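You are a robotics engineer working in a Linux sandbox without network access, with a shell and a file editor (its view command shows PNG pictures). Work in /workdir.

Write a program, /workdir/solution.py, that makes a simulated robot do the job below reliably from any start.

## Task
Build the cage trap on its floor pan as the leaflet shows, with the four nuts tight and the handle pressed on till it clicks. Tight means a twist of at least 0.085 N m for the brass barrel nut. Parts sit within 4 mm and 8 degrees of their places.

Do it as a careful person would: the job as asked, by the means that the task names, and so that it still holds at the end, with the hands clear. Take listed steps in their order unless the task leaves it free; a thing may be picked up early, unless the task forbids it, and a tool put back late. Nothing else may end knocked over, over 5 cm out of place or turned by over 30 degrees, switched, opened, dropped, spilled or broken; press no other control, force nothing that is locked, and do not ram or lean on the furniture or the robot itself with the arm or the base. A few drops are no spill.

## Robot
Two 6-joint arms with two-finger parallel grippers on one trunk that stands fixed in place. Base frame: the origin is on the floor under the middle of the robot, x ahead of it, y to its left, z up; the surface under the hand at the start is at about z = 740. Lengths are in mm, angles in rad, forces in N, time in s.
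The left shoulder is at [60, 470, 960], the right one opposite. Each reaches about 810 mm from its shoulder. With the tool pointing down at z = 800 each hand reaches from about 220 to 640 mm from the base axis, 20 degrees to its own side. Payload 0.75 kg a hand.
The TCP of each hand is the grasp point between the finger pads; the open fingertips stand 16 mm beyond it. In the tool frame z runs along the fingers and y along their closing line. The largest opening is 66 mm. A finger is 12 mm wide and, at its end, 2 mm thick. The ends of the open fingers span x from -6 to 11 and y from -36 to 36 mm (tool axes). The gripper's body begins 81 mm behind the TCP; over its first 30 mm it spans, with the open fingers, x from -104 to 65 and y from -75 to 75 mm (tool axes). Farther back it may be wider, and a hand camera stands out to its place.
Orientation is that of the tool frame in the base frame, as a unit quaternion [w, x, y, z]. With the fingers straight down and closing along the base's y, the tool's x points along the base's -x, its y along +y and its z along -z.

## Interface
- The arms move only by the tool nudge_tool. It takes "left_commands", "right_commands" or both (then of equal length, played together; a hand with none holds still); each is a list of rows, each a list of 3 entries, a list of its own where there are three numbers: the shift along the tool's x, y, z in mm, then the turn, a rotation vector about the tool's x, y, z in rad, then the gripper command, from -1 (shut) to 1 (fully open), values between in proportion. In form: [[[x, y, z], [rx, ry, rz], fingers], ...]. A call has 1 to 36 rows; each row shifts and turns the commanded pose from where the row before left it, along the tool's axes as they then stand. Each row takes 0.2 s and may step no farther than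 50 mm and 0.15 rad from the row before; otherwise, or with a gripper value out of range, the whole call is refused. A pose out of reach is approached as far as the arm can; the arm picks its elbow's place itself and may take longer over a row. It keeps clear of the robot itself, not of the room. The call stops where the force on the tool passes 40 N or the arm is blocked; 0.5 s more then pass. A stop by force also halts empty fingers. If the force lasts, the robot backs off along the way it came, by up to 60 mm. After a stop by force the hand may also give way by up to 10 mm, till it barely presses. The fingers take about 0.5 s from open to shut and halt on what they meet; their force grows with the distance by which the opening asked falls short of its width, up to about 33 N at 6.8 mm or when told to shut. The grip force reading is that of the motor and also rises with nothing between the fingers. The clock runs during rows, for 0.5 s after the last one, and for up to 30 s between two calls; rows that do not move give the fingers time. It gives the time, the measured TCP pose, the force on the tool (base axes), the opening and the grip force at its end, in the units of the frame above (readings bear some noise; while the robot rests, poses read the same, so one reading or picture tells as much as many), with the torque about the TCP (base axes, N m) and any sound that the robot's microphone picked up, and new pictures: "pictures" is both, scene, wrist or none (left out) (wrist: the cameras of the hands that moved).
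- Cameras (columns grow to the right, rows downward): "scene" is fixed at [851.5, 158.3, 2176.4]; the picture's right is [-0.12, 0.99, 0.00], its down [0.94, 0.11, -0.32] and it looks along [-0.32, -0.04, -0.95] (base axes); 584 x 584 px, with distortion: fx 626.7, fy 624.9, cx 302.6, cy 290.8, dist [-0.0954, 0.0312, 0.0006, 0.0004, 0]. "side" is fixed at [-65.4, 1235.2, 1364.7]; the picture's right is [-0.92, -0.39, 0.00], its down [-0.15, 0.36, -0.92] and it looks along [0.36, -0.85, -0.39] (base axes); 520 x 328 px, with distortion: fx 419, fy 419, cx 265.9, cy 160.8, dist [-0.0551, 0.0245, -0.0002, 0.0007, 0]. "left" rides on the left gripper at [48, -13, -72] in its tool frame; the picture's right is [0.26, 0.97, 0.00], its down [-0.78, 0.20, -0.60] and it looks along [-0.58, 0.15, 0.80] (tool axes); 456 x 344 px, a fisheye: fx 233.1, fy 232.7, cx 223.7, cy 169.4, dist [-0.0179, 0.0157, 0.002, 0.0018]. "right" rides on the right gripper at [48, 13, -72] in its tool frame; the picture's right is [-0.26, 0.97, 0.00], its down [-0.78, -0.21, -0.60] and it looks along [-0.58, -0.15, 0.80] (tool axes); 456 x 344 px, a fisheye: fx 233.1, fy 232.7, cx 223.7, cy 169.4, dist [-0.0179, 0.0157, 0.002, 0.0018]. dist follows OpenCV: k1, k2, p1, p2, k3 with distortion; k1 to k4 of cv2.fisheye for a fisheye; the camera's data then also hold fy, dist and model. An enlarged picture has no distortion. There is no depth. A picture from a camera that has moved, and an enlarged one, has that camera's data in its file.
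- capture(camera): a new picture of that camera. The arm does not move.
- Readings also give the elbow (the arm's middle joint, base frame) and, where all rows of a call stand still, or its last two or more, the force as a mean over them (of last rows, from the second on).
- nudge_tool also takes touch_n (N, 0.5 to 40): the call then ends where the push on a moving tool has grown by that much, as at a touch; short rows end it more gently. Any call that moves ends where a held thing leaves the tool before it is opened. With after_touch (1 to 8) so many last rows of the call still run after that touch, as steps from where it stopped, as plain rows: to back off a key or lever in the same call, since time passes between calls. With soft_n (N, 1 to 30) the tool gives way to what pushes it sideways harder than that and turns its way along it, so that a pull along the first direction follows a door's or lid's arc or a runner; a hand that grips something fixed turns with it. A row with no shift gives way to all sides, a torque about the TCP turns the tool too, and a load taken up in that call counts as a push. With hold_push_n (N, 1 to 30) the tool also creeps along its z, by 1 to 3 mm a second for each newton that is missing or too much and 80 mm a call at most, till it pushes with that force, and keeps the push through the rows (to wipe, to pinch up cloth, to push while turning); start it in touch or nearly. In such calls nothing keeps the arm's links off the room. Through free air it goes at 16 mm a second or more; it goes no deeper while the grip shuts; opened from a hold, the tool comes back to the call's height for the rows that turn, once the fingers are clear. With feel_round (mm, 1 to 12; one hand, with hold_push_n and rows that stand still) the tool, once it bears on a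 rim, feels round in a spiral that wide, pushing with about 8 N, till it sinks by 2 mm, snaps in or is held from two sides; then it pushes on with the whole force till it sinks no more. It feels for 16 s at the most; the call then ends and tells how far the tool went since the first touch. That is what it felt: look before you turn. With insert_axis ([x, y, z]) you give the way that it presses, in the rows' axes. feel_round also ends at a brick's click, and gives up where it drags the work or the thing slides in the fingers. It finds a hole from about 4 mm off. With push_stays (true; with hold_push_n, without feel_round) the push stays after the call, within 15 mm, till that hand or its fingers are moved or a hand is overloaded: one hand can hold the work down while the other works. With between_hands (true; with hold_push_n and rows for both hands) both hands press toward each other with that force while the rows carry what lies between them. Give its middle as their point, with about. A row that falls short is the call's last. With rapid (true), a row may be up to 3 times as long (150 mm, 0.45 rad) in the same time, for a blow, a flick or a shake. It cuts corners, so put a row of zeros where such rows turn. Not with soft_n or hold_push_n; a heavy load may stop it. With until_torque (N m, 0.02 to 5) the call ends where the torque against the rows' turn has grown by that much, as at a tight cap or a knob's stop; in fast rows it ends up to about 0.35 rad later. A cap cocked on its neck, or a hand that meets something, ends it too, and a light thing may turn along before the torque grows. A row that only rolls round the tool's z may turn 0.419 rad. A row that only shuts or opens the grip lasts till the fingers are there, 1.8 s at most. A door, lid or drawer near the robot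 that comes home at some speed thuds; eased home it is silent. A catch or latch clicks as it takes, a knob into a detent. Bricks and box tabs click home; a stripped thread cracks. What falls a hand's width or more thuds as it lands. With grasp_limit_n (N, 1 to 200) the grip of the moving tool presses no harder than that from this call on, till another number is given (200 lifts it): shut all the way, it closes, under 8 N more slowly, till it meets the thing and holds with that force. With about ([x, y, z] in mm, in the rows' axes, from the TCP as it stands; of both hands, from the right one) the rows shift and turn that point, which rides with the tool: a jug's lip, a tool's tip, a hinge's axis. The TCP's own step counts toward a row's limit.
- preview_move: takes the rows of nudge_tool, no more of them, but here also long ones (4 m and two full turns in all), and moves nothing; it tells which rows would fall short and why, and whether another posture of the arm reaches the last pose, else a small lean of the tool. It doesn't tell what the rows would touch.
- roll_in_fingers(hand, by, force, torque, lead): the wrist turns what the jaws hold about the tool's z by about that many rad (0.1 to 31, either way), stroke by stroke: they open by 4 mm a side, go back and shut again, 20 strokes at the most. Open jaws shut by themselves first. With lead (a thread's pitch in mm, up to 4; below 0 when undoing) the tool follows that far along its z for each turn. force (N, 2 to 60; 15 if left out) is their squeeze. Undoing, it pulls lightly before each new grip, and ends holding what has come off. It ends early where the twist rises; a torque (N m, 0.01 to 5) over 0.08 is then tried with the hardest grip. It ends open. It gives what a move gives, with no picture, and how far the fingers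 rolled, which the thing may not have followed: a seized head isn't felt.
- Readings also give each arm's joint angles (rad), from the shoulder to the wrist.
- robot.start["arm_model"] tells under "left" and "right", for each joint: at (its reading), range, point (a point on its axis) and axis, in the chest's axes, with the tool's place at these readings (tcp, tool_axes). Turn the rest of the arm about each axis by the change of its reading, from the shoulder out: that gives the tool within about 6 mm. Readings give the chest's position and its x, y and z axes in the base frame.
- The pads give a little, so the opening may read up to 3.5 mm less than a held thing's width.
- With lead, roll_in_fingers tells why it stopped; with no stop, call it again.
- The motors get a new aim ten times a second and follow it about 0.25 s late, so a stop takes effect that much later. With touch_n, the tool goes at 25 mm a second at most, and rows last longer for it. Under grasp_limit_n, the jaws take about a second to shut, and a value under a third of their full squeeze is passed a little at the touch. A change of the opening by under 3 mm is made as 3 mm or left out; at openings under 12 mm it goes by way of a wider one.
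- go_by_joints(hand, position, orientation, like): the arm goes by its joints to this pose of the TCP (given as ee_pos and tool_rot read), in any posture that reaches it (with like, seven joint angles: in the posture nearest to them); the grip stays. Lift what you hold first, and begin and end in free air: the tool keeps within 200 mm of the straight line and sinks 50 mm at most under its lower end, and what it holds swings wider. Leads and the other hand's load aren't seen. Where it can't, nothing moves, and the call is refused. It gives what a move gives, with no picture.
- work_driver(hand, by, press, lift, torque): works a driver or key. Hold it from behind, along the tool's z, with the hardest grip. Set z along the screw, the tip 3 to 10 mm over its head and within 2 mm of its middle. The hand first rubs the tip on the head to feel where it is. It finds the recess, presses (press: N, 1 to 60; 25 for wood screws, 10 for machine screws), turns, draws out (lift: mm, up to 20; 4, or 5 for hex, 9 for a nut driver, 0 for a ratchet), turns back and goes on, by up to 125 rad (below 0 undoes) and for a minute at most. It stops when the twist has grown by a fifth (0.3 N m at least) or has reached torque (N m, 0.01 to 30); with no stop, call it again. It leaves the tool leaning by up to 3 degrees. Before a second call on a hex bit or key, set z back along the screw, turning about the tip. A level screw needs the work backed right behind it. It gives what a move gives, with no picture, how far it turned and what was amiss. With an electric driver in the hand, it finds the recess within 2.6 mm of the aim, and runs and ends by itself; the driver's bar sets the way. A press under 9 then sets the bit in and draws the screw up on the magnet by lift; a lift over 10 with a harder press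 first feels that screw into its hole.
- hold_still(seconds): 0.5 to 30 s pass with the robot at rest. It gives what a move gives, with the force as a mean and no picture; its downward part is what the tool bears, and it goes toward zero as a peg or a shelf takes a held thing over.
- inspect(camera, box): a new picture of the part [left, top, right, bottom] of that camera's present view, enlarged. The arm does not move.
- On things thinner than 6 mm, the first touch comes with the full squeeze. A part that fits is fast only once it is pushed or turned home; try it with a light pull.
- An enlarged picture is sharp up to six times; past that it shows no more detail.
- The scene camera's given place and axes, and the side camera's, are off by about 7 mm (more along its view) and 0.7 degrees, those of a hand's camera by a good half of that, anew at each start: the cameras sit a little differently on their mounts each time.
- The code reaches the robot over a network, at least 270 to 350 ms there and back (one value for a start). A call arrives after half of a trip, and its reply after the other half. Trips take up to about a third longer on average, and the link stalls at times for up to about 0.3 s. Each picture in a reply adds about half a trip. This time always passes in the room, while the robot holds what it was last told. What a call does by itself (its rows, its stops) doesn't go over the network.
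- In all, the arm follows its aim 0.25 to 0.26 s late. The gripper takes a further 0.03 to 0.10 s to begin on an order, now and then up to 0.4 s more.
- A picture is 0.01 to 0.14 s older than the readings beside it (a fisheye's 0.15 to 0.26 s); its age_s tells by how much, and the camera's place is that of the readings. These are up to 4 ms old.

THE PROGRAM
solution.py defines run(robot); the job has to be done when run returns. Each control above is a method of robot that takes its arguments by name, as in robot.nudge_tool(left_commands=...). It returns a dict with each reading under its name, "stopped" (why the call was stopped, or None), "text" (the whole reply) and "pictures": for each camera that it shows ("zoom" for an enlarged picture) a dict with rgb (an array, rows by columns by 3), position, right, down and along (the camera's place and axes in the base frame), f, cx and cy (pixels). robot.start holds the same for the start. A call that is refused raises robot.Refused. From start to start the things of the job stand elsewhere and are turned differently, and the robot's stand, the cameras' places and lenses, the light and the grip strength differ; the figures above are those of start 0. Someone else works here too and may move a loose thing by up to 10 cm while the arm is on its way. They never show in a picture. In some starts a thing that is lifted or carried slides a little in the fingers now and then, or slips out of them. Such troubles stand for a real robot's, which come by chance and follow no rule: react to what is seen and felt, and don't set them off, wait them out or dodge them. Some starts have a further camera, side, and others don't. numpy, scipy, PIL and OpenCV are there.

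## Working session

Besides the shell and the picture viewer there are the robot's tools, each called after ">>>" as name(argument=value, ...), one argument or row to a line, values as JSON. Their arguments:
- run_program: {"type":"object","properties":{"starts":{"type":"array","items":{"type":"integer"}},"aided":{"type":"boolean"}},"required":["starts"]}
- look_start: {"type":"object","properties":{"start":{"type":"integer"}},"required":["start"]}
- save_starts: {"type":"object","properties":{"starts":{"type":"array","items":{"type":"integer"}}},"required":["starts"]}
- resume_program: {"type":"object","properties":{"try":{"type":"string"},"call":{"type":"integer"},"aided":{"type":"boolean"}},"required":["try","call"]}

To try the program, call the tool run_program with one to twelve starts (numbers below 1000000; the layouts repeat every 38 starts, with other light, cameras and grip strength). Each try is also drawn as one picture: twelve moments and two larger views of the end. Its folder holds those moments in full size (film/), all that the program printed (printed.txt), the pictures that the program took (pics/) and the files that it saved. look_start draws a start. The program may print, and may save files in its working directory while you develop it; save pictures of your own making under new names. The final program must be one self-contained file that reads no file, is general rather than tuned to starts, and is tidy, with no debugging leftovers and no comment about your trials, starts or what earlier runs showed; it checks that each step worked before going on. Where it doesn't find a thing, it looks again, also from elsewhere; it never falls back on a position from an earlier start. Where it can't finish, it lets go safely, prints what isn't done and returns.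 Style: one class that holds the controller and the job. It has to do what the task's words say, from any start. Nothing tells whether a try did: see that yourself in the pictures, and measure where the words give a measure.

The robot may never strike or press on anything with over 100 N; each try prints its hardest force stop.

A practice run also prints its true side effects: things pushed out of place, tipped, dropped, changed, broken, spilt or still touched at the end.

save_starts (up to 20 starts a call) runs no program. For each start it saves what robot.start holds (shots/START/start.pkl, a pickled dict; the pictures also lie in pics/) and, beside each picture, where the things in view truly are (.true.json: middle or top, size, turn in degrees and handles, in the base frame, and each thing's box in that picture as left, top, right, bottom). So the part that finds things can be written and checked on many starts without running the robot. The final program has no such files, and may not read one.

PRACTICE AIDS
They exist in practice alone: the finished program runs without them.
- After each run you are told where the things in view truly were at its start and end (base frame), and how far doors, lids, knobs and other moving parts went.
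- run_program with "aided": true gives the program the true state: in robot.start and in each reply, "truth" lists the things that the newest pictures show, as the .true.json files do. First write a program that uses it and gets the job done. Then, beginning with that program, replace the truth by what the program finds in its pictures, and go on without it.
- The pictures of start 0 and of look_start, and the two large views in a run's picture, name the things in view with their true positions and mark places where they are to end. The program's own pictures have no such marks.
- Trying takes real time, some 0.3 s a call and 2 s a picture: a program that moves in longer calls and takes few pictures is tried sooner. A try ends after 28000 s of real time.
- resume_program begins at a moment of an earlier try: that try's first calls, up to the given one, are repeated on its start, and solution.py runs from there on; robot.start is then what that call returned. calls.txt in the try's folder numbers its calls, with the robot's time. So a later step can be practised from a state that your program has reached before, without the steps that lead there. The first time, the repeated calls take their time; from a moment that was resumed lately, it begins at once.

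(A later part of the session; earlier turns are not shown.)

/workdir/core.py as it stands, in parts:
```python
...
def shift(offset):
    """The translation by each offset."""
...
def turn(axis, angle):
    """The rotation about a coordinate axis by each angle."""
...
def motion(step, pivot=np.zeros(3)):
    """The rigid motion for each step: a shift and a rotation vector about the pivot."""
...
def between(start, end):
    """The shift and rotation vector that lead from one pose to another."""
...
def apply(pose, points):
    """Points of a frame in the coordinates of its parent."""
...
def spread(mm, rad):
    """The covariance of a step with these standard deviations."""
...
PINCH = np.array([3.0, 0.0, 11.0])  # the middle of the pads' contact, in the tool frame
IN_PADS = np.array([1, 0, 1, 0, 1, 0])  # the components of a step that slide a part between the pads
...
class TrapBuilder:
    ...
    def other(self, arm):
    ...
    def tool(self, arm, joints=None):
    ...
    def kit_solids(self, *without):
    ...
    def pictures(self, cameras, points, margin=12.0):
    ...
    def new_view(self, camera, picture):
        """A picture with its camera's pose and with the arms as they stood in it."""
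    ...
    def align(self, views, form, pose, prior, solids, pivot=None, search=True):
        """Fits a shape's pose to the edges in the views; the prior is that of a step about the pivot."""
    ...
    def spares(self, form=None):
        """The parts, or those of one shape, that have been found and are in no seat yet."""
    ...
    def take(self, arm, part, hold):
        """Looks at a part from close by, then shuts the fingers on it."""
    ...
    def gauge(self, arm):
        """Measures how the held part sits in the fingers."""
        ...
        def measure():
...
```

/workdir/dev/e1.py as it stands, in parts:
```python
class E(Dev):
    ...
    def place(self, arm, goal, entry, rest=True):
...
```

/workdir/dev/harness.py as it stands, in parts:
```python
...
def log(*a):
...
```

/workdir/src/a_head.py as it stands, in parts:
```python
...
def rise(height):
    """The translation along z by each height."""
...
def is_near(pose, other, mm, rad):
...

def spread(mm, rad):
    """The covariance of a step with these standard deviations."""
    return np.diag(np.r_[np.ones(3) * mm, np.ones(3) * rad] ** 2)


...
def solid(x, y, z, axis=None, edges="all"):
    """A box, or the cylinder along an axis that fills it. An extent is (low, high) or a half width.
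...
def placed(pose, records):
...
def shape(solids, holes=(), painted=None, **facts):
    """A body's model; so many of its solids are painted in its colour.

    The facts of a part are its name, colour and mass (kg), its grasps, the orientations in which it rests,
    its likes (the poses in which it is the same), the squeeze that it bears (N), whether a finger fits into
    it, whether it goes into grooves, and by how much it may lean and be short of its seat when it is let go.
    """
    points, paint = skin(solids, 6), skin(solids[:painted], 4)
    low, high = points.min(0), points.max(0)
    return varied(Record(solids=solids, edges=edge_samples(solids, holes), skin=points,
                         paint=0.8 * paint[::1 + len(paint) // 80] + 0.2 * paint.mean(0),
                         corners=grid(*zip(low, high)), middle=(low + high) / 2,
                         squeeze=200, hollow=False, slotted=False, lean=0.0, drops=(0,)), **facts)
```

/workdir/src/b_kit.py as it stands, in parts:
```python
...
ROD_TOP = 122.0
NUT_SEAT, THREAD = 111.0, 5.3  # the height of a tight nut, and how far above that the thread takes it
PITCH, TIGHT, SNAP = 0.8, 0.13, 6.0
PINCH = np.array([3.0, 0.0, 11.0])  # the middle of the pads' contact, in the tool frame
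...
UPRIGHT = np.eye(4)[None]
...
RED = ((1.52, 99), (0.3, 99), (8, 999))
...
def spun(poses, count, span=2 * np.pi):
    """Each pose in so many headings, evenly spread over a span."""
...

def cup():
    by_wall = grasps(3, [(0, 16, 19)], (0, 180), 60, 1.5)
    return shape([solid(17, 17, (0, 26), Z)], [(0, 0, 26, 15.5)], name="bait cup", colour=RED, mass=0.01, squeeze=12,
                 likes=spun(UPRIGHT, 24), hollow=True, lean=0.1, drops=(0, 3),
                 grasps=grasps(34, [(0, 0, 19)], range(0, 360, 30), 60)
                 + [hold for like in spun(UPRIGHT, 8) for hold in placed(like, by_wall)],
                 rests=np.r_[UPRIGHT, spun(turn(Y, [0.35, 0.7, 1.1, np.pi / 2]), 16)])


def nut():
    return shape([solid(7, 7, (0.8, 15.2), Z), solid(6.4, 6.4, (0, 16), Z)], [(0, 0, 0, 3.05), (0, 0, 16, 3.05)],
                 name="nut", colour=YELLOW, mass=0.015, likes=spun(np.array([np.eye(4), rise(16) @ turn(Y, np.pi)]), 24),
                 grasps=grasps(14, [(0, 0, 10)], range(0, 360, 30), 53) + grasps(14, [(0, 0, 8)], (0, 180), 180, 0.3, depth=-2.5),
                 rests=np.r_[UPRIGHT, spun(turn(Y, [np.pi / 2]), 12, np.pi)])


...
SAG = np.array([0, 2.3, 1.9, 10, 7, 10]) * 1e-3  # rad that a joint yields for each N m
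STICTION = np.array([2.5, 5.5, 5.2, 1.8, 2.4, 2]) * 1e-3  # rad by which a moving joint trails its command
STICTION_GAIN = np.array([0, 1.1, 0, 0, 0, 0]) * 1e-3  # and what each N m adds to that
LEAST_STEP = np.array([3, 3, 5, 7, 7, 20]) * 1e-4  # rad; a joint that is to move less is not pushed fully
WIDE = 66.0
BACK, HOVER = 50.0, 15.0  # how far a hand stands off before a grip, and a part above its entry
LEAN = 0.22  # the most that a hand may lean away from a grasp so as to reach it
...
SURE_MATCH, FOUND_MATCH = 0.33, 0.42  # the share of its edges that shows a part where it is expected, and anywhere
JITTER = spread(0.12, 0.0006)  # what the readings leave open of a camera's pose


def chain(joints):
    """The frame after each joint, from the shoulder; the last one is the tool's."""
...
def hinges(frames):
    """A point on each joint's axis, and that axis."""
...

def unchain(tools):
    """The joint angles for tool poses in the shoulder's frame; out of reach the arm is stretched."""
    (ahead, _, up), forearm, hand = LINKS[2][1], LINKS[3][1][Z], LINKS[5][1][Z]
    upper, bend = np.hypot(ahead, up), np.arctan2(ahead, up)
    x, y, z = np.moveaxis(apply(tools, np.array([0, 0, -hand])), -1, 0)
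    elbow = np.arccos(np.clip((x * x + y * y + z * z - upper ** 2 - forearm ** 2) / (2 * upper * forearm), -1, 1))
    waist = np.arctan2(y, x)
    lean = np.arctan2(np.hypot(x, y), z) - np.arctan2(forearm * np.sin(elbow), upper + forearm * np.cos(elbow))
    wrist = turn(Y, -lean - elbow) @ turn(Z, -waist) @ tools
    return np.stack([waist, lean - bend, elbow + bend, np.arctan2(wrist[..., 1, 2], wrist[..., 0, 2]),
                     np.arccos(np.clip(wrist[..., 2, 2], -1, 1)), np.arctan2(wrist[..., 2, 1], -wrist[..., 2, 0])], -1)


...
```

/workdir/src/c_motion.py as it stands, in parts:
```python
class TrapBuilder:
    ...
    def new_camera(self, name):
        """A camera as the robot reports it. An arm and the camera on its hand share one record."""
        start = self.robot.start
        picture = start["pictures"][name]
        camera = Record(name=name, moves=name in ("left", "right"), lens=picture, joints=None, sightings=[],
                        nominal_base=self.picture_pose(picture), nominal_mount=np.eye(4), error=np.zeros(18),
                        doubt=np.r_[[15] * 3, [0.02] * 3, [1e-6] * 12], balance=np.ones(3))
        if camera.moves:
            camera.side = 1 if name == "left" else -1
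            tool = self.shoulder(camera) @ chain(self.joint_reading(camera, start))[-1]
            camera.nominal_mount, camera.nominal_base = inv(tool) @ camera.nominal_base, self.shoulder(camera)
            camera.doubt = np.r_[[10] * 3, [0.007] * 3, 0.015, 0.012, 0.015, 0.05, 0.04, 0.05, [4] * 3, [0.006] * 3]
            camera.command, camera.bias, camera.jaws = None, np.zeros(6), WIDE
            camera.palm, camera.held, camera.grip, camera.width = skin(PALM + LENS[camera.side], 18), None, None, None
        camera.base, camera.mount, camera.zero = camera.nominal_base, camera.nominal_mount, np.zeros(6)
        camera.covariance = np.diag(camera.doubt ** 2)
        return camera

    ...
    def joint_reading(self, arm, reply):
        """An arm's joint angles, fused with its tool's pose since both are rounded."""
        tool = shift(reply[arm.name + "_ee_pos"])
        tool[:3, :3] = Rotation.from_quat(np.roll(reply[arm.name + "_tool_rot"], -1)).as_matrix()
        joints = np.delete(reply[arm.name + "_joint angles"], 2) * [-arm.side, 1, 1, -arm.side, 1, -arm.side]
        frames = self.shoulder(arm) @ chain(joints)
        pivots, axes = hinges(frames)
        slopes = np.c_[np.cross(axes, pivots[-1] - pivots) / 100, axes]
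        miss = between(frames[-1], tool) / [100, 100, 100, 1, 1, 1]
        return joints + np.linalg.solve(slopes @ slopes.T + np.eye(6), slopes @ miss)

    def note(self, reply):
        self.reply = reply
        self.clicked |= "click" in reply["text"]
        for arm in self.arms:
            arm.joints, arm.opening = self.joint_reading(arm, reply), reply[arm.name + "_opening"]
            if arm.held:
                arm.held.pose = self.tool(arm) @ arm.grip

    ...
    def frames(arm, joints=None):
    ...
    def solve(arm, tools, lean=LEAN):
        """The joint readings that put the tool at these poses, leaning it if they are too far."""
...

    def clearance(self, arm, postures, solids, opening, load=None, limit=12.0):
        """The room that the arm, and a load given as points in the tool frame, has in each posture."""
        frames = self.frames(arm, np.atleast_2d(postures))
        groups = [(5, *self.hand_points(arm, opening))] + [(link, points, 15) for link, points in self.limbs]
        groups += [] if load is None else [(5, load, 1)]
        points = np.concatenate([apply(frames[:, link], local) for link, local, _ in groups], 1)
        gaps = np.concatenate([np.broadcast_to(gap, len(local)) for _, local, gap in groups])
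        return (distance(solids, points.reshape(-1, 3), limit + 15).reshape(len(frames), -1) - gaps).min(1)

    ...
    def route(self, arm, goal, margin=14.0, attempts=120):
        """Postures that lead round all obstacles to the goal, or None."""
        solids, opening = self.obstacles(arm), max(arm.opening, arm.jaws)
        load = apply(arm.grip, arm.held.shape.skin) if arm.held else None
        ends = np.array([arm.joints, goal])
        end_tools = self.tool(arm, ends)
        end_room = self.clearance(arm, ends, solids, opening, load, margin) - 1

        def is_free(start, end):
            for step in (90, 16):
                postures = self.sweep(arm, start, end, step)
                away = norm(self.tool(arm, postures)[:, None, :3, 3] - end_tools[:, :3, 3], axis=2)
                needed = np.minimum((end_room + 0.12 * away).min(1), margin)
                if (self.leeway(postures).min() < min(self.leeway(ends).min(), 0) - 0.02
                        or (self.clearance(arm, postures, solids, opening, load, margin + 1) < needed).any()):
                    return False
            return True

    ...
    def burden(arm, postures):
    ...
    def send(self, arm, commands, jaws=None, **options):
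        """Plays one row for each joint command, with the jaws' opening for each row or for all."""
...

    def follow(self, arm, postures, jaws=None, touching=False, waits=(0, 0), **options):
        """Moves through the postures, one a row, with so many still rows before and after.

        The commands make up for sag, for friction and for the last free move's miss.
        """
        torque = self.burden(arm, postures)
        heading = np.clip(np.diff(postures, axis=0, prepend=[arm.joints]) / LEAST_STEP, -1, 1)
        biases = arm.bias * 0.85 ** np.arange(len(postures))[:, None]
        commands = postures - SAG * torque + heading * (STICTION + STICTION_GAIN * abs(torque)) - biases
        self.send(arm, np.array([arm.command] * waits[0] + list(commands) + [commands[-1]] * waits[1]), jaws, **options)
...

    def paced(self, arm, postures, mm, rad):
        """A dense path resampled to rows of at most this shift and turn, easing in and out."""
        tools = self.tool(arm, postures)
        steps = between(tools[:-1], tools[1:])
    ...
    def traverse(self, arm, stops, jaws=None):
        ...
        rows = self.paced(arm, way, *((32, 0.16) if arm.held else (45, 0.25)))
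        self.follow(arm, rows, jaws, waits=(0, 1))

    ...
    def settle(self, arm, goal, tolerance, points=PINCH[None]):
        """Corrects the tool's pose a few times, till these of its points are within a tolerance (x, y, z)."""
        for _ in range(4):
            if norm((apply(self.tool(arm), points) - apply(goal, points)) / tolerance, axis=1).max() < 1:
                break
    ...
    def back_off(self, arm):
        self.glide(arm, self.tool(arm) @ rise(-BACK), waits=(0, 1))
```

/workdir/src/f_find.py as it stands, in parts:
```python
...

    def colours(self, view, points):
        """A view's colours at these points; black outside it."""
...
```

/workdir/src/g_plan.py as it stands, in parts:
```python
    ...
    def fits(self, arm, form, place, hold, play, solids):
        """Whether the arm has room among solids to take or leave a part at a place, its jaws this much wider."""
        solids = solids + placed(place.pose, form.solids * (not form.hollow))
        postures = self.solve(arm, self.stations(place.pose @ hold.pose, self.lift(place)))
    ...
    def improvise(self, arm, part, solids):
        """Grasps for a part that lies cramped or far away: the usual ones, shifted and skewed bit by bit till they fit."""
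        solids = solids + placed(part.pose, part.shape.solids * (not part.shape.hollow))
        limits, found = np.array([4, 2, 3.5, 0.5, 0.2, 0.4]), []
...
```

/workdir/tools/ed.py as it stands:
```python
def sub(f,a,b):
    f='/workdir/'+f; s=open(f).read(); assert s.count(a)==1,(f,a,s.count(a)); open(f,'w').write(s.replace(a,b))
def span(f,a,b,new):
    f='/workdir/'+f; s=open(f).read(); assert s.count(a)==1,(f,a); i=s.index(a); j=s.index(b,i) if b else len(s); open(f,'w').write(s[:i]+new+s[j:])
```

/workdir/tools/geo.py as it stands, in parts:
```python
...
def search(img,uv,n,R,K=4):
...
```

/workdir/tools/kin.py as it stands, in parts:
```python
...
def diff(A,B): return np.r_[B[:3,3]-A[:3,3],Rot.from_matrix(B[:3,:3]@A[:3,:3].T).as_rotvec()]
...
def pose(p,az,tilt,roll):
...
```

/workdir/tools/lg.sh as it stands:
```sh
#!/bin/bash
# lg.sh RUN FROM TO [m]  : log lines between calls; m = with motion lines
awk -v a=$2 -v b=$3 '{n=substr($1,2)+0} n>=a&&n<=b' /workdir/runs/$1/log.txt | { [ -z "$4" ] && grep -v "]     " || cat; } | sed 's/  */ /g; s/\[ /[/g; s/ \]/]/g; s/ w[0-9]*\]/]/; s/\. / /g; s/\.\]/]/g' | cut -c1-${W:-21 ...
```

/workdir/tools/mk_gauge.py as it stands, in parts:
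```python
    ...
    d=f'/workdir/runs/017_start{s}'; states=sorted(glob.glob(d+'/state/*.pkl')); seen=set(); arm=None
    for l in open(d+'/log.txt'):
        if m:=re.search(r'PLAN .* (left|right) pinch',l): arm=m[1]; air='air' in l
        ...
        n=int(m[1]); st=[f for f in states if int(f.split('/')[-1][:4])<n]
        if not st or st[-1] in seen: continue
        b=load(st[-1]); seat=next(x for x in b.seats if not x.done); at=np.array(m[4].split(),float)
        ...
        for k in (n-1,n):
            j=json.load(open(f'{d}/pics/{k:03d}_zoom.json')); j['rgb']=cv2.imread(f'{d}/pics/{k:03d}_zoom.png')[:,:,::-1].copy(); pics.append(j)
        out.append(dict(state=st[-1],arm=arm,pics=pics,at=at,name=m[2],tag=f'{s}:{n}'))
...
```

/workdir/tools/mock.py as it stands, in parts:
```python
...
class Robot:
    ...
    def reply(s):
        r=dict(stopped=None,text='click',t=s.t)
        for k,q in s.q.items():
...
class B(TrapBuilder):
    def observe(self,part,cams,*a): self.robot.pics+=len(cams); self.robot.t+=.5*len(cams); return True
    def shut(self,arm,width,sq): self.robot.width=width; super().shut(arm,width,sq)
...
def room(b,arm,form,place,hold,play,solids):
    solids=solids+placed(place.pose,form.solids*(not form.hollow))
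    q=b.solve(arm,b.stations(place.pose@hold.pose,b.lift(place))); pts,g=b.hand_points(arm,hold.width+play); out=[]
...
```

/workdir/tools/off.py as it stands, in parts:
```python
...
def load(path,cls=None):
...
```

```bash
cd /workdir && python3 - <<'E'
import sys; sys.path.insert(0,'tools')
from ed import *
sub('tools/mk_gauge.py',"    for l in open(d+'/log.txt'):","    F=dict(zip([int(l.split()[0]) for l in open(d+'/replies.txt') if l.split()[1]=='inspect'],sorted(glob.glob(d+'/pics/*zoom.png'),key=lambda f:int(f.split('/')[-1].split('_')[0]))))\n    for l in open(d+'/log.txt'):")
sub('tools/mk_gauge.py',"j=json.load(open(f'{d}/pics/{k:03d}_zoom.json')); j['rgb']=cv2.imread(f'{d}/pics/{k:03d}_zoom.png')","j=json.load(open(F[k][:-3]+'json')); j['rgb']=cv2.imread(F[k])")
sub('tools/mk_gauge.py',"if not st or st[-1] in seen: continue","if not st or st[-1] in seen or n-1 not in F: continue")
E
cat > tools/t_gauge.py <<'E'
from off import *
import time
D=pickle.load(open('/workdir/v/gauge.pkl','rb')); rng=np.random.default_rng(1)
mode=sys.argv[1]; tot=[]
for o in D[int(sys.argv[2])::2]:
    b=load(o['state']); seat=next(x for x in b.seats if not x.done); form=seat.shape; arm=b.cameras[o['arm']]
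    for _ in range(2): views=[b.new_view(a,p) for a,p in zip(b.arms,o['pics'])]
    part=b.spares(form)[0]; tool=b.tool(arm); pivot=apply(tool,PINCH)
    hold=min(form.grasps,key=lambda h:min(norm(between(seat.pose@l@h.pose,tool)[3:]) for l in form.likes[:24:2])); arm.opening=hold.width-1; b.other(arm).opening=66
    views=[b.new_view(a,p) for a,p in zip(b.arms,o['pics'])]
    solids=b.kit_solids(*b.spares(form)); axes=np.kron(np.eye(2),tool[:3,:3]); P=lambda a,c:axes@spread(a,c)@axes.T
    narrow=P([1.5,.5,1.5],[.008,.04,.012])
    p0=shift(o['at']-apply(seat.pose,form.middle))@seat.pose
    if o['tag']=='0:118': ref=b.align(views,form,shift([-7,52,46])@turn(Y,-.25)@shift(-form.middle),P([3,.5,3],[.01,.1,.01]),solids,pivot)
    else: ref=b.align(views,form,p0,narrow*3,solids,pivot)
    res=[]; t=time.time()
    for k in range(4):
        size=np.ptp(form.corners[:,2])
        step=axes@(axes.T@np.r_[rng.normal(0,3,2),-rng.uniform(3,min(20,size/2)),rng.normal(0,.2,3)]*IN_PADS)
        p=p0 if o['tag']=='0:118' else inv(motion(step,pivot))@ref.pose
        first=b.align(views,form,p,narrow,solids,pivot); fits=[first]
        down=axes@(axes.T@[0,0,-1,0,0,0]*IN_PADS)
        if mode=='a': fits+=[b.align(views,form,motion(8*down,pivot)@p,P([7,.5,7],[.008,.2,.012]),solids,pivot) for _ in range(3)]
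        if mode=='b': fits+=[b.align(views,form,motion(d*down+axes[:,4]*a,pivot)@p,P([4,.5,4],[.008,.06,.012]),solids,pivot) for d in (3,14) for a in np.arange(-.45,.46,.15)]
        best=max(fits,key=lambda f:f.match*f.count**.3)
        err=lambda f:norm(apply(f.pose,form.middle)-apply(ref.pose,form.middle))
        res.append('%.2f/%.0f>%.2f/%.1f'%(first.match,err(first),best.match,err(best))); tot.append(err(best)<1.5)
    print(o['tag'],form.name,'%.2f'%ref.match,ref.count,' '.join(res),'%.1fs'%((time.time()-t)/4),flush=True)
print(mode,np.mean(tot))
E
cd tools && export OMP_NUM_THREADS=1 && python3 mk_gauge.py && (python3 t_gauge.py a 1 > /tmp/ga.txt 2>&1 & python3 t_gauge.py b 1 > /tmp/gb.txt 2>&1; wait; cat /tmp/ga.txt /tmp/gb.txt)
```

```text
28 ['bait cup', 'bait guard', 'bait cup', 'bait guard', 'corner post', 'corner post', 'corner post', 'corner post', 'long panel', 'long panel', 'end panel', 'roof', 'nut', 'nut', 'bait cup', 'bait guard', 'corner post', 'corner post', 'corner post', 'corner post', 'long panel', 'long panel', 'end panel', 'roof', 'nut', 'nut', 'nut', 'handle']
0:118 bait guard 0.30 435 0.33/18>0.68/8.1 0.26/23>0.68/8.1 0.33/17>0.68/8.1 0.31/19>0.68/8.1 0.3s
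6:116 bait guard 0.63 587 0.28/16>0.64/0.0 0.36/18>0.65/3.0 0.48/3>0.63/0.0 0.43/9>0.65/3.0 0.3s
6:180 corner post 0.44 694 0.37/16>0.44/0.0 0.11/23>0.34/0.8 0.37/15>0.45/0.0 0.12/19>0.41/0.3 0.5s
6:256 corner post 0.58 1008 0.59/0>0.60/0.2 0.11/12>0.59/0.2 0.52/5>0.59/0.1 0.13/4>0.59/0.2 0.4s
6:430 long panel 0.79 588 0.50/15>0.79/0.0 0.54/13>0.79/0.0 0.78/0>0.79/0.0 0.54/13>0.78/0.0 0.3s
6:498 roof 0.67 1227 0.66/0>0.67/0.1 0.67/0>0.67/0.0 0.30/7>0.67/0.0 0.22/21>0.67/0.0 0.6s
6:663 nut 0.50 260 0.50/0>0.50/0.1 0.49/0>0.50/0.1 0.16/11>0.50/0.0 0.18/12>0.50/0.1 0.2s
15:127 bait guard 0.68 598 0.45/9>0.69/0.0 0.32/14>0.68/0.0 0.32/12>0.68/0.0 0.64/3>0.68/0.0 0.3s
15:195 corner post 0.71 827 0.63/4>0.72/0.0 0.20/18>0.72/0.0 0.72/0>0.72/0.0 0.72/0>0.72/0.0 0.5s
15:256 corner post 0.64 823 0.56/4>0.64/0.0 0.28/10>0.65/0.0 0.52/19>0.64/0.0 0.55/4>0.64/0.0 0.5s
15:311 long panel 0.79 689 0.38/12>0.78/0.0 0.50/13>0.79/0.0 0.62/3>0.78/0.0 0.39/17>0.78/0.0 0.4s
15:364 roof 0.72 1467 0.72/0>0.73/0.0 0.23/17>0.73/0.0 0.32/9>0.73/0.0 0.33/12>0.73/0.0 0.8s
15:450 nut 0.57 259 0.20/6>0.58/0.0 0.58/0>0.59/0.0 0.54/0>0.59/0.0 0.47/0>0.58/0.0 0.3s
15:736 handle 0.73 362 0.71/0>0.72/0.1 0.37/6>0.72/0.1 0.35/12>0.72/0.1 0.33/9>0.72/0.1 0.5s
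a 0.8928571428571429
0:118 bait guard 0.30 435 0.33/18>0.68/8.1 0.34/18>0.69/8.1 0.33/17>0.68/8.1 0.36/15>0.68/8.1 0.8s
6:116 bait guard 0.63 587 0.28/16>0.64/0.0 0.34/17>0.63/0.0 0.35/1>0.65/3.0 0.40/13>0.65/3.0 0.9s
6:180 corner post 0.44 694 0.37/16>0.45/0.0 0.12/22>0.45/0.1 0.38/16>0.45/0.0 0.13/19>0.43/3.8 1.5s
6:256 corner post 0.58 1008 0.59/0>0.59/0.3 0.10/13>0.59/0.2 0.51/5>0.60/0.3 0.16/5>0.60/0.2 1.8s
6:430 long panel 0.79 588 0.50/15>0.79/0.0 0.44/9>0.79/0.0 0.78/0>0.79/0.0 0.44/10>0.79/0.0 1.2s
6:498 roof 0.67 1227 0.66/0>0.67/0.0 0.67/0>0.67/0.0 0.39/9>0.67/0.1 0.24/19>0.68/0.1 2.8s
6:663 nut 0.50 260 0.50/0>0.51/0.0 0.50/0>0.51/0.1 0.17/11>0.50/0.2 0.22/4>0.50/0.1 0.9s
15:127 bait guard 0.68 598 0.45/9>0.68/0.0 0.36/9>0.68/0.0 0.32/11>0.68/0.0 0.44/9>0.68/0.0 1.1s
15:195 corner post 0.71 827 0.63/4>0.72/0.1 0.18/19>0.72/0.1 0.64/2>0.72/0.1 0.72/0>0.72/0.1 1.8s
15:256 corner post 0.64 823 0.56/4>0.64/0.0 0.28/7>0.65/0.1 0.54/17>0.64/0.0 0.56/4>0.64/0.0 1.7s
15:311 long panel 0.79 689 0.38/12>0.78/0.0 0.49/13>0.78/0.0 0.78/0>0.78/0.0 0.50/16>0.78/0.0 1.3s
15:364 roof 0.72 1467 0.72/0>0.73/0.0 0.25/14>0.73/0.0 0.33/9>0.73/0.0 0.31/14>0.73/0.0 2.9s
15:450 nut 0.57 259 0.20/6>0.59/0.0 0.58/0>0.58/0.0 0.59/0>0.59/0.0 0.47/0>0.58/0.0 0.9s
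15:736 handle 0.73 362 0.71/0>0.72/0.1 0.36/5>0.72/0.1 0.30/14>0.72/0.1 0.32/9>0.72/0.1 1.5s
b 0.875
```

```bash
cd /workdir/tools && export OMP_NUM_THREADS=1 && python3 - <<'E'
from ed import *
sub('/workdir/tools/t_gauge.py',"        best=max(","        if mode=='c': fits+=[b.align(views,form,p,P([9,.5,9],[.008,.2,.012]),solids,pivot) for _ in range(3)]\n        best=max(")
E
(python3 t_gauge.py c 1 > /tmp/ga.txt 2>&1 & python3 t_gauge.py c 0 > /tmp/gb.txt 2>&1; wait; cat /tmp/ga.txt /tmp/gb.txt | grep -E '>0\.[0-9]*/([1-9])|^c ')
```

```text
0:118 bait guard 0.30 435 0.33/18>0.33/17.6 0.29/21>0.29/20.7 0.27/21>0.27/21.3 0.26/22>0.26/21.5 0.1s
6:116 bait guard 0.63 587 0.28/16>0.28/16.2 0.34/17>0.34/16.8 0.42/2>0.42/2.1 0.43/9>0.43/9.5 0.1s
6:180 corner post 0.44 694 0.37/16>0.37/16.2 0.12/20>0.12/19.7 0.37/15>0.37/15.5 0.13/19>0.13/19.3 0.1s
6:256 corner post 0.58 1008 0.59/0>0.59/0.3 0.12/14>0.12/13.9 0.52/3>0.52/3.4 0.16/5>0.16/5.2 0.1s
6:430 long panel 0.79 588 0.50/15>0.50/15.1 0.44/8>0.44/8.4 0.78/0>0.78/0.0 0.55/13>0.55/13.2 0.1s
6:498 roof 0.67 1227 0.66/0>0.66/0.4 0.67/0>0.67/0.1 0.30/7>0.30/6.8 0.20/19>0.20/19.5 0.2s
6:663 nut 0.50 260 0.50/0>0.50/0.1 0.28/6>0.28/6.4 0.17/11>0.17/11.2 0.17/12>0.17/11.7 0.1s
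15:127 bait guard 0.68 598 0.45/9>0.45/9.1 0.43/10>0.43/9.6 0.31/11>0.31/11.3 0.50/6>0.50/6.0 0.1s
15:195 corner post 0.71 827 0.63/4>0.63/4.1 0.19/19>0.19/19.0 0.61/4>0.61/4.0 0.72/0>0.72/0.2 0.1s
15:256 corner post 0.64 823 0.56/4>0.56/3.7 0.28/10>0.28/10.3 0.52/19>0.52/19.2 0.64/0>0.64/0.0 0.1s
15:311 long panel 0.79 689 0.38/12>0.38/12.1 0.42/11>0.42/11.5 0.78/0>0.78/0.0 0.40/16>0.40/16.1 0.1s
15:364 roof 0.72 1467 0.72/0>0.72/0.1 0.25/14>0.25/14.0 0.33/10>0.33/9.5 0.31/13>0.31/13.0 0.2s
15:450 nut 0.57 259 0.20/6>0.20/6.3 0.58/0>0.58/0.0 0.20/6>0.20/6.3 0.47/0>0.47/0.3 0.1s
15:736 handle 0.73 362 0.71/0>0.71/0.1 0.38/6>0.38/5.9 0.32/12>0.32/11.7 0.32/9>0.32/8.7 0.1s
c 0.21428571428571427
0:100 bait cup 0.71 431 0.72/0>0.72/0.0 0.25/5>0.25/4.6 0.72/0>0.72/0.0 0.29/6>0.29/6.4 0.1s
6:99 bait cup 0.54 294 0.20/14>0.20/14.4 0.15/11>0.15/10.5 0.44/0>0.44/0.4 0.35/3>0.35/2.8 0.1s
6:153 corner post 0.67 1352 0.61/17>0.61/16.9 0.24/21>0.24/21.3 0.59/14>0.59/14.3 0.20/19>0.20/18.6 0.1s
6:226 corner post 0.64 911 0.64/0>0.64/0.0 0.17/13>0.17/12.7 0.55/4>0.55/4.1 0.32/9>0.32/8.9 0.1s
6:289 long panel 0.79 696 0.44/14>0.44/14.0 0.45/13>0.45/13.0 0.78/0>0.78/0.0 0.46/11>0.46/11.3 0.1s
6:455 end panel 0.71 653 0.21/11>0.21/11.0 0.57/8>0.57/8.0 0.50/14>0.50/13.7 0.58/8>0.58/8.0 0.1s
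6:522 nut 0.57 225 0.57/0>0.57/0.2 0.57/0>0.57/0.2 0.38/15>0.38/14.6 0.37/15>0.37/15.3 0.0s
15:108 bait cup 0.53 223 0.16/6>0.16/5.6 0.45/2>0.45/1.9 0.08/7>0.08/6.6 0.16/6>0.16/5.7 0.1s
15:167 corner post 0.75 1153 0.16/17>0.16/16.6 0.21/21>0.21/20.8 0.20/11>0.20/10.9 0.75/0>0.75/0.2 0.1s
15:224 corner post 0.70 1079 0.63/5>0.63/5.3 0.70/0>0.70/0.1 0.58/19>0.58/19.2 0.64/4>0.64/4.4 0.1s
15:282 long panel 0.82 614 0.34/11>0.34/10.8 0.56/5>0.56/5.4 0.82/0>0.82/0.0 0.43/15>0.43/15.2 0.1s
15:337 end panel 0.72 698 0.32/6>0.32/5.8 0.53/13>0.53/13.0 0.54/13>0.54/13.0 0.54/13>0.54/13.0 0.1s
15:391 nut 0.58 276 0.57/0>0.57/0.1 0.40/1>0.40/1.5 0.58/0>0.58/0.1 0.52/0>0.52/0.4 0.1s
15:662 nut 0.63 298 0.64/0>0.64/0.0 0.12/8>0.12/7.8 0.64/0>0.64/0.1 0.48/1>0.48/1.5 0.1s
c 0.30357142857142855Traceback (most recent call last):
  File "<stdin>", line 2, in <module>
  File "/workdir/tools/ed.py", line 2, in sub
    f='/workdir/'+f; s=open(f).read(); assert s.count(a)==1,(f,a,s.count(a)); open(f,'w').write(s.replace(a,b))
                       ~~~~^^^
FileNotFoundError: [Errno 2] No such file or directory: '/workdir//workdir/tools/t_gauge.py'
```

```bash
cd /workdir/tools && export OMP_NUM_THREADS=1 && python3 - <<'E'
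from ed import *
sub('tools/t_gauge.py',"        best=max(","        if mode=='c': fits+=[b.align(views,form,p,P([9,.5,9],[.008,.2,.012]),solids,pivot) for _ in range(3)]\n        best=max(")
E
(python3 t_gauge.py c 1 > /tmp/ga.txt 2>&1 & python3 t_gauge.py c 0 > /tmp/gb.txt 2>&1; wait; cat /tmp/ga.txt /tmp/gb.txt | grep -E '>0\.[0-9]*/([1-9])|^c '; python3 t_gauge.py a 0 | grep -E '>0\.[0-9]*/([1-9])|^a ')
```

```text
0:118 bait guard 0.30 435 0.33/18>0.67/8.1 0.26/23>0.61/5.4 0.32/18>0.66/7.9 0.29/21>0.67/8.1 0.3s
6:116 bait guard 0.63 587 0.28/16>0.63/0.0 0.34/17>0.64/0.0 0.47/3>0.65/3.0 0.41/13>0.63/0.0 0.4s
6:180 corner post 0.44 694 0.37/16>0.40/11.2 0.11/21>0.42/3.8 0.37/16>0.40/11.2 0.10/19>0.40/11.2 0.7s
c 0.8392857142857143
6:153 corner post 0.67 1352 0.61/17>0.68/0.0 0.23/22>0.67/0.0 0.59/16>0.67/0.0 0.35/20>0.61/8.1 0.6s
6:455 end panel 0.71 653 0.21/11>0.66/3.1 0.56/8>0.70/0.0 0.49/17>0.70/0.0 0.49/14>0.70/0.0 0.4s
15:108 bait cup 0.53 223 0.16/6>0.59/0.9 0.44/2>0.58/0.9 0.08/6>0.39/8.7 0.59/1>0.59/0.9 0.3s
c 0.9464285714285714
15:108 bait cup 0.53 223 0.16/6>0.54/0.0 0.45/2>0.59/1.0 0.08/6>0.38/8.7 0.24/7>0.54/0.1 0.3s
a 0.9821428571428571
```

```bash
cd /workdir && grep -E "=====|RECOVER" runs/017_start6/log.txt | cut -c1-110 | head -30; W=150 tools/lg.sh 017_start6 345 385 m | sed 's/ F \[/ [/; s/\] \[[^]]*\] o [0-9.]*/]/'
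```

```text
[71 t92 w213] ===== treadle [ 0.  -7.5  3. ]
[90 t146 w253] ===== bait cup [ 0. 82.  3.]
[107 t171 w285] ===== bait guard [ 0. 52.  3.]
[125 t201 w331] ===== corner post [ 52. 110.   3.]
[170 t280 w451] ===== corner post [  52. -110.    3.]
[199 t328 w533] ===== corner post [-52. 110.   3.]
[246 t400 w662] ===== corner post [ -52. -110.    3.]
[277 t449 w761] ===== long panel [52.  0.  7.]
[279 t454 w766] RECOVER RuntimeError: the long panel has shifted
[330 t537 w969] RECOVER RuntimeError: the long panel sticks 25 mm above its place
[363 t591 w1051] RECOVER RuntimeError: the long panel has missed its way in
[376 t606 w1073] RECOVER RuntimeError: the long panel has missed its way in
[377 t610 w1078] RECOVER RuntimeError: the left arm has no free way
[420 t682 w1224] ===== long panel [-52.   0.   7.]
[444 t718 w1308] ===== end panel [  0. 110.   7.]
[477 t767 w1426] ===== roof [  0.   0. 108.]
[510 t819 w1512] ===== nut [ 52.  110.  116.3]
[649 t1093 w2109] ===== nut [  52.  -110.   116.3]
[651 t1098 w2114] RECOVER RuntimeError: the nut has shifted
[653 t1101 w2118] RECOVER RuntimeError: the nut has shifted
[738 t1332 w2614] RECOVER RuntimeError: the right arm was stopped: stopped in row 5 (right hand): the held thi
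[764 t1395 w2716] RECOVER RuntimeError: the right arm was stopped: stopped in row 5 (right hand): the held thi
[774 t1416 w2750] RECOVER RuntimeError: the right arm was stopped: stopped in row 5 (right hand): the held thi
[791 t1460 w2849] RECOVER RuntimeError: the right arm was stopped: stopped in row 5 (right hand): the held thi
[803 t1477 w2891] RECOVER RuntimeError: the right arm was stopped: stopped in row 5 (right hand): the held thi
[346 t568] observe <genexpr> long panel True match 0.69 0.77 755 step [-0.63 1.35 -0.21 6.49 4.28 0.1] at [51.89 -0.31 174.02] true [52 -1 175]
[347 t571] r glide<offer<put 2 at [51.07 -82.79 203.83] miss [-0.6 2.5 -2.4 -1 4 3.1] [-6 -3.2 -0.7] part [50.76 -0.13 114.
[348 t572] r settle<offer<put 1 at [53.85 -87.87 208.25] miss [2.2 -2.6 2.1 0.1 -8.6 -3.9] [8.3 4.7 0] part [55.25 -5.11 119
[349 t573] r settle<offer<put 1 at [49.44 -83.58 205.97] miss [-2.2 1.7 -0.2 1.3 -1.7 3.3] [1 -0.2 0.8] part [49.63 -0.7 116.9]
[350 t574] r settle<offer<put 1 at [51.44 -86.47 201.55] miss [-0.3 -1.2 -4.6 -4.5 11.3 -1.8] [-4.9 -2.5 -0.5] part [50.89 
[351 t575] r settle<offer<put 1 at [52.88 -84.78 207.78] miss [1.2 0.5 1.6 0.5 -4.2 -1.8] [0.2 -0.2 -0.3] part [53.72 -1.98 
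[352 t578] r offer<put 8 at [52.78 -86.12 189.61] miss [1.1 0.9 5.6 6.6 -8 -7.1] [8.2 2.5 0.7] part [54.39 1.46 105.18]
[353 t579] r glide<lower<put 2 at [53.28 -86.83 186.28] miss [1.6 0.2 2.1 6.1 -5.5 -5.1] [-5.5 -2.5 1.5] part [54.5 0.7 101
[355 t579] observe <genexpr> long panel True match 0.77 0.77 794 step [-1.17 1.36 2.24 22.37 1.75 4.25] at [53.06 1.76 154.04] true [53 1 155]
[356 t581] r glide<lower<put 3 at [53.61 -87.87 177.69] miss [2 -0.5 3.2 12 -0.3 -10.4] [0.7 0.3 2.5] part [54.93 0.56 93.28]
[357 t583] r glide<lower<put 3 at [55.01 -91.65 162.34] miss [3.4 -4.2 -1.4 0.4 0.5 -11.2] [1.8 -1.9 2.2] part [56.32 -4.21 7
[358 t585] r glide<lower<put 4 at [57.5 -94.43 148.13] miss [5.9 -7 0.7 0.3 5.3 -15.5] [-5 -6.9 3.8] part [58.78 -6.99 62.69]
[359 t586] r glide<lower<put 4 at [58.18 -95.49 138.04] miss [6.6 -8.1 4.9 6.4 12.2 -20.8] [-9.9 -10.4 6.9] part [59.34 -7.54
[361 t586] observe <genexpr> long panel True match 0.47 0.37 574 step [-0.05 2.75 5.93 51.66 -7.67 8.14] at [59.89 -5.11 109.06] true [56 -2 127]
[362 t589] r put 1 at [55.83 -93.82 132.35] miss [-0.1 0.1 -0.8 -1.4 5.5 -2.7] [1 0.1 -0.2] part [59.4 -2.21 58.2]
[363 t591] r glide<put 6 at [55.57 -92.56 197.03] miss [-0.3 1.3 -0.1 0 -1.4 1.8] [1.8 1.2 0.7] part [59.08 -0.94 122.88]
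[363 t591] RECOVER RuntimeError: the long panel has missed its way in
[363 t591] PLAN long panel right pinch [-87.31 3.02 79.2] z [0 0.85 -0.52] -> [52 0 42] [-0 0.82 -0.57] q [0.5 1.03 0.74 0.95 1.08 -1.45] drop 35 cost
[364 t592] r traverse<travel<put 2 at [46.38 -83.75 198.59] miss [-2.6 3.6 -3.6 -3.8 1.2 1.9] [-1.5 -1.9 0.6] part [49.13 3.2
[366 t592] observe <genexpr> long panel True match 0.28 0.75 715 step [-3.57 7.72 18.51 255.37 10.11 3.31] at [45.63 11.17 187.57] true [45 8 188]
[367 t596] r glide<offer<put 4 at [54.43 -88.73 209.88] miss [3.2 -1.9 4.2 7.7 -3.4 -9.3] [5.1 4 0.3] part [70.2 2.3 129.55]
[368 t597] r settle<offer<put 1 at [50.01 -86.84 203.59] miss [-1.2 0 -2.1 -5.1 -3.6 5.6] [8.6 4.8 -0.5] part [64.46 3.38 12
[369 t598] r settle<offer<put 1 at [49.34 -87.48 202.15] miss [-1.9 -0.6 -3.6 -6.5 12.7 2.2] [-4.6 -3.1 -0.1] part [62.77 
[370 t599] r settle<offer<put 1 at [52.39 -87.25 208.49] miss [1.2 -0.4 2.8 3.4 -10.4 1.1] [7 4.3 0.1] part [67.8 3.59 127.87
[371 t600] r settle<offer<put 1 at [50.1 -87.44 201.87] miss [-1.1 -0.6 -3.8 -2.3 6.4 -2.7] [1.9 0.8 -0.9] part [64.48 2.89 
[372 t602] r offer<put 8 at [50.96 -88.19 180.11] miss [-0.3 0.4 -3.4 -8.4 2.3 -2.9] [-6 -3.3 -0.1] part [60.18 3.08 99.04]
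[374 t602] observe <genexpr> long panel True match 0.75 0.74 783 step [-0.43 -0.37 -0.42 -2.55 10.98 -6.69] at [57.19 1.02 148.52] true [56 -1 150]
[375 t605] r put 1 at [50.71 -87.38 185.37] miss [0.6 0.4 5 1 -2.4 -3.1] [-4.7 -2.4 -0.8] part [60.27 3.01 103.73]
[376 t606] r glide<put 3 at [50.01 -86.31 200.37] miss [-0.7 1.1 -4.3 -5.2 9.4 0] [0.7 1 0.5] part [61.84 4.82 119.87]
[376 t606] RECOVER RuntimeError: the long panel has missed its way in
[376 t606] PLAN long panel right pinch [-87.94 0.94 84.81] z [0.09 0.68 -0.72] -> air [-125.22 -97.7 196.31] [0.03 0.65 -0.76] q [0.58 0.11 1.63 0.63 
[377 t610] r traverse<travel 10 at [-118.7 -191.68 288.29] miss [11.9 -6.2 7.2 12.6 -9 -51.8] [7.5 1.5 1.7] part [-108 -103
[377 t610] RECOVER RuntimeError: the left arm has no free way
[378 t612] l glide<back_off<recover<recover 5 at [-149.01 -75.65 203.46] miss [2 -0.7 0.1 -6.3 -5 2.7] [-0.7 3.1 0.8]
[378 t612] PLAN long panel right pinch [-87.94 0.94 84.81] z [0.04 0.66 -0.75] -> air [-212.02 26.53 245.62] [-0.17 0.63 -0.76] q [0.85 0.36 1.11 0.58
[379 t616] r traverse<travel 14 at [-192.61 -56.02 327.33] miss [-1.9 2.8 -3.1 -2.5 -1.2 6] [3.7 4.1 0.1] part [-214.32 28.9
[381 t628] l traverse<travel<take 47 at [-232.28 96.23 366.27] miss [0.3 -0.7 0.5 0.9 -3.5 -1.2] [0 0.3 1.4]
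[385 t628] observe take long panel True match 0.66 0.65 1046 step [-1.99 -1.52 -0.16 30.12 -3.84 12.47] at [-216.74 26.93 294.35] true [-216 27 299]
```

```bash
cd /workdir && cat > /tmp/w.py <<'E'
import re,sys,numpy as np
for f in sys.argv[1:]:
    print(f); s=''
    for l in open('/workdir/runs/'+f+'/log.txt'):
        m=re.match(r'\[(\d+).*?\]\s+([lr]) (\S+) (\d+) at \[(.*?)\] miss \[(.*?)\] F \[(.*?)\] \[(.*?)\] o ([\d.]+)',l)
        if '===== ' in l and s: print(s); s=''
        if k:=re.search(r'observe measure.* at \[(.*?)\] true (.*)',l): s+=' M%.1f(%s)'%(float(k[1].split()[2])-119,k[2].split()[-1].strip('].'))
        if not m: continue
        if m[3].startswith(('tighten','spin')) and float(m[9])<20: s+=' %s'%m[9]
        if m[3].startswith('wring'): s+=' <%s:%d>'%(m[9],100*float(m[8].split()[2])) if float(m[9])<20 else '\n   '
    print(s)
E
python3 /tmp/w.py 017_start15 017_start6
```

```text
017_start15
 M4.8(124) 13.3 12.6 M3.9(122) 12.8 13.5 M2.9(121) 12.8 13.3 M1.4(120) 12.6 13.0 M0.1(119) <12.6:15> <12.6:19> <12.6:21> <12.8:18> <12.8:13> <12.8:9> <12.2:-1>
   
 M5.0(124) 12.8 13.3 12.8 13.7 12.8 M3.9(122) 13.5 12.6 13.3 12.6 13.3 M2.6(121) 12.6 13.3 12.6 13.5 12.8 M1.3(120) 13.1 13.3 12.6 M0.5(119) 13.5 13.5 M0.2(119) <12.2:8> <12.1:12> <12.1:12> <12.1:22> <12.1:24> <12.2:28> <12.4:24>
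    13.3 M0.3(119) <12.8:23> <12.8:17> <12.8:7> <12.6:7> <12.2:6> <12.1:20> <12.2:25>
   
 M5.2(119) 12.8 12.8 M4.3(119) 13.0 12.8 M2.8(119) 13.7 12.8 M1.3(119) 13.5 13.7 M0.3(119) <12.1:13> <12.1:15> <12.1:16> <12.1:20> <12.2:21> <12.2:24> <12.4:25>
    13.1 M0.3(119) <12.8:17> <12.8:16> <12.8:8> <12.4:-3> <12.1:11> <12.2:27> <12.4:30>
   
 M4.9(124) 12.8 13.5 M3.6(122) 12.6 13.3 M2.5(121) 12.6 13.3 M1.2(120) 12.8 13.1 M0.1(119) <12.8:9> <12.4:0> <12.1:2> <12.1:11> <12.1:13> <12.1:15> <12.2:22>
   

017_start6
 M4.9(124) 12.7 12.7 12.6 12.7 12.6 M2.8(123) 12.7 12.7 12.7 12.7 12.9 M2.2(122) 12.7 12.6 12.7 12.6 12.7 M1.3(121) 12.7 12.7 12.6 12.7 12.6 M0.1(120) <12.7:5> <12.7:5> <12.7:6> <12.7:1> <12.7:4> <12.7:2> <12.7:1>
    12.7 12.6 M-0.4(119) <12.7:1> <12.7:4> <12.7:0> <12.7:5> <12.7:2> <12.7:1> <12.7:4>
    12.9 12.7 M-0.7(119) <12.7:10> <12.7:8> <12.7:5> <12.5:1> <12.0:9> <12.0:12> <12.0:17>
   
 M5.7(124) 12.7 12.7 12.7 12.7 12.7 12.7 M4.3(123) 12.7 12.6 12.7 12.7 12.6 12.7 M3.4(121) 12.7 12.7 12.7 12.7 12.7 12.7 M2.2(120) 12.7 12.6 12.7 12.7 12.7 M1.2(119) 12.7 13.3 13.4 13.6 13.6 13.4 M0.9(119) M1.0(119) 13.4 M1.0(119) 13.6 13.4 13.4 13.4 M0.9(119)
```

```bash
cd /workdir && cat tools/ed.py && python3 - <<'E'
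import sys; sys.path.insert(0,'tools')
from ed import *
# ---- helpers
sub('src/a_head.py','''def spread(mm, rad):
    """The covariance of a step with these standard deviations."""
    return np.diag(np.r_[np.ones(3) * mm, np.ones(3) * rad] ** 2)''','''def spread(mm, rad, frame=np.eye(4)):
    """The covariance of a step with these standard deviations along and about a frame's axes."""
    root = np.kron(np.eye(2), frame[:3, :3]) * np.r_[np.ones(3) * mm, np.ones(3) * rad]
    return root @ root.T''')
sub('src/a_head.py','''the squeeze that it bears (N), whether a finger fits into
    it, whether it goes into grooves, and by how much it may lean and be short of its seat when it is let go.''','''the squeeze that it bears (N), whether it is round,
    whether it goes into grooves, and by how much it may lean and be short of its seat when it is let go.''')
sub('src/a_head.py','squeeze=200, hollow=False,','squeeze=200, round=False,')
# ---- kit
sub('src/b_kit.py','111.0, 5.3  #','111.0, 4.8  #')
sub('src/b_kit.py','0.8, 0.13, 6.0','0.8, 0.13, 3.0')
span('src/b_kit.py','def cup():','def nut():','''def cup():
    return shape([solid(17, 17, (0, 26), Z)], [(0, 0, 26, 15.5)], name="bait cup", colour=RED, mass=0.01, squeeze=12,
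                 likes=spun(UPRIGHT, 24), round=True, lean=0.12, drops=(0, 3),
                 grasps=grasps(34, [(0, 0, 19)], range(0, 360, 30), 60)
                 + grasps(34, [(0, 0, 23)], range(0, 360, 15), 83, 0.5, least=30),
                 rests=np.r_[UPRIGHT, spun(turn(Y, [0.35, 0.7, 1.1, np.pi / 2]), 16)])


''')
sub('src/b_kit.py','''mass=0.015, likes=spun(np.array([np.eye(4), rise(16) @ turn(Y, np.pi)]), 24),
''','''mass=0.015, round=True,
                 likes=spun(np.array([np.eye(4), rise(16) @ turn(Y, np.pi)]), 24),
''')
sub('src/b_kit.py','''WIDE = 66.0
''','''# An arm misses its aim by the tool's wander, and by each joint's unforeseen sag and friction.
MISS_SIZE = np.r_[[1.1] * 3, np.array([4, 4, 4, 0.6, 1, 1, 1.5, 2, 1, 0.8, 2.5, 1.5, 1, 1, 1]) * 1e-3]
MISS_MEMORY = np.repeat([0.82, 0.97, 0.99], 6)  # the share of each that lasts from row to row
WIDE = 66.0
''')
sub('src/b_kit.py','''JITTER = spread(0.12, 0.0006)  # what the readings leave open of a camera's pose
''','''JITTER = spread(0.12, 0.0006)  # what the readings leave open of a camera's pose
SHOVE = spread([7, 7, 0], [0, 0, 0.2])  # what a knock does to a resting part
''')
sub('src/b_kit.py','''def unchain(tools):''','''def jacobian(frames):
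    """The tool's step for a radian of each joint, one in each row."""
    pivots, axes = hinges(frames)
    return np.concatenate([np.cross(axes, pivots[..., -1:, :] - pivots), axes], -1)


def unchain(tools):''')
# ---- motion
sub('src/c_motion.py','''        pivots, axes = hinges(frames)
        slopes = np.c_[np.cross(axes, pivots[-1] - pivots) / 100, axes]
        miss = between(frames[-1], tool) / [100, 100, 100, 1, 1, 1]
''','''        scale = np.repeat([100, 1], 3)
        slopes, miss = jacobian(frames) / scale, between(frames[-1], tool) / scale
''')
sub('src/c_motion.py','self.clicked |= "click" in reply["text"]','self.clicked |= any(sound in str(reply.get("heard")) for sound in ("snap", "click"))')
sub('src/c_motion.py','''            camera.command, camera.bias, camera.jaws = None, np.zeros(6), WIDE
''','''            camera.command, camera.jaws, camera.miss, camera.miss_doubt = None, WIDE, 0 * MISS_SIZE, np.diag(MISS_SIZE ** 2)
''')
sub('src/c_motion.py','''    def clearance(self, arm, postures, solids, opening, load=None, limit=12.0):
        """The room that the arm, and a load given as points in the tool frame, has in each posture."""''','''    def clearance(self, arm, postures, solids, opening, limit=12.0, loaded=False):
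        """The room that the arm has in each posture, with or without what it holds."""''')
sub('src/c_motion.py','groups += [] if load is None else [(5, load, 1)]','groups += [(5, apply(arm.grip, arm.held.shape.skin), 1)] if loaded and arm.held else []')
sub('src/c_motion.py','''        load = apply(arm.grip, arm.held.shape.skin) if arm.held else None
''','')
sub('src/c_motion.py','self.clearance(arm, ends, solids, opening, load, margin) - 1','self.clearance(arm, ends, solids, opening, margin, True) - 1')
sub('src/c_motion.py','opening, load, margin + 1) < needed','opening, margin + 1, True) < needed')
span('src/c_motion.py','    def follow(','    def paced(','''    def follow(self, arm, postures, jaws=None, touching=False, rest=False, **options):
        """Moves through the postures, one a row, and stands still wherever the jaws are to change.

        The commands make up for sag, for friction and for the miss, which each free move tells more about.
        """
        torque = self.burden(arm, postures)
        heading = np.clip(np.diff(postures, axis=0, prepend=[arm.joints]) / LEAST_STEP, -1, 1)
        friction = STICTION + STICTION_GAIN * abs(torque)
        effects = np.concatenate([inv(jacobian(chain(postures))), [np.eye(6)] * len(postures), heading[:, None] * np.eye(6)], 1)
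        memory = MISS_MEMORY ** np.arange(1, len(postures) + 1)[:, None]
        commands = postures - SAG * torque + heading * friction - np.einsum("nk,nkj->nj", memory * arm.miss, effects)
        arm.miss = memory[-1] * arm.miss
        arm.miss_doubt = np.outer(memory[-1], memory[-1]) * arm.miss_doubt + np.diag((1 - memory[-1] ** 2) * MISS_SIZE ** 2)

        jaws = np.broadcast_to(arm.jaws if jaws is None else jaws, len(postures))
        pauses = np.flatnonzero(np.r_[np.diff(jaws, prepend=arm.jaws), rest])
        self.send(arm, np.insert(commands, pauses, np.vstack([arm.command, commands])[pauses], 0),
                  np.insert(jaws, pauses, jaws.take(pauses, mode="clip")), **options)
        if not touching and is_near(self.tool(arm), self.tool(arm, postures[-1]), 10, 0.1):
            effect, noise = effects[-1], 0.0007 + (1 - abs(heading[-1])) * friction[-1]
            gain = arm.miss_doubt @ effect @ inv(effect.T @ arm.miss_doubt @ effect + np.diag(noise ** 2))
            arm.miss += gain @ (arm.joints - postures[-1])
            arm.miss_doubt -= gain @ effect.T @ arm.miss_doubt

''')
sub('src/c_motion.py','self.follow(arm, rows, jaws, waits=(0, 1))','self.follow(arm, rows, jaws, rest=True)')
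sub('src/c_motion.py','rise(-BACK), waits=(0, 1))','rise(-BACK), rest=True)')
sub('src/c_motion.py','''        for _ in range(4):
            if norm((apply(self.tool(arm), points)''','''        for most in (10, 8, 6, 5, 5):
            if not is_near(self.tool(arm), self.tool(arm, self.solve(arm, goal)), most, 0.1):
                raise RuntimeError(f"the {arm.name} hand is held up")
            if norm((apply(self.tool(arm), points)''')
# ---- observe
span('src/f_find.py','    def observe(','    def colours(','''    def observe(self, part, cameras, prior, upset, pivot=None):
        """Updates a part's pose from new pictures; False if they don't show it.

        The prior tells how far off it usually is, the upset how much farther it may have been pushed or have sunk.
        """
        form, solids = part.shape, self.kit_solids(part)
        views = self.pictures(cameras, apply(part.pose, form.corners), 18)
        best = self.align(views, form, part.pose, prior, solids, pivot)
        for depth in (0, 0.15, 0.3):
            fit = self.align(views, form, shift(-depth * upset[Z, :3]) @ part.pose, prior + upset, solids, pivot)
            if fit.match * min(fit.count / max(best.count, 1), 1) ** 0.5 > best.match + 0.025:
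                best = fit
        if best.match < SURE_MATCH or best.count < 30:
            return False
        part.pose = best.pose @ turn(Z, form.round * between(best.pose, part.pose)[3:] @ best.pose[:3, Z])
        return True

''')
# ---- plan
sub('src/g_plan.py','placed(place.pose, form.solids * (not form.hollow))','placed(place.pose, form.solids)')
sub('src/g_plan.py','placed(part.pose, part.shape.solids * (not part.shape.hollow))','placed(part.pose, part.shape.solids)')
sub('tools/mock.py','form.solids*(not form.hollow)','form.solids')
sub('tools/mock.py',"text='click'","heard='snap'")
E
grep -n "limit=" src/*.py | wc -l
```

```text
def sub(f,a,b):
    f='/workdir/'+f; s=open(f).read(); assert s.count(a)==1,(f,a,s.count(a)); open(f,'w').write(s.replace(a,b))
def span(f,a,b,new):
    f='/workdir/'+f; s=open(f).read(); assert s.count(a)==1,(f,a); i=s.index(a); j=s.index(b,i) if b else len(s); open(f,'w').write(s[:i]+new+s[j:])
8
```

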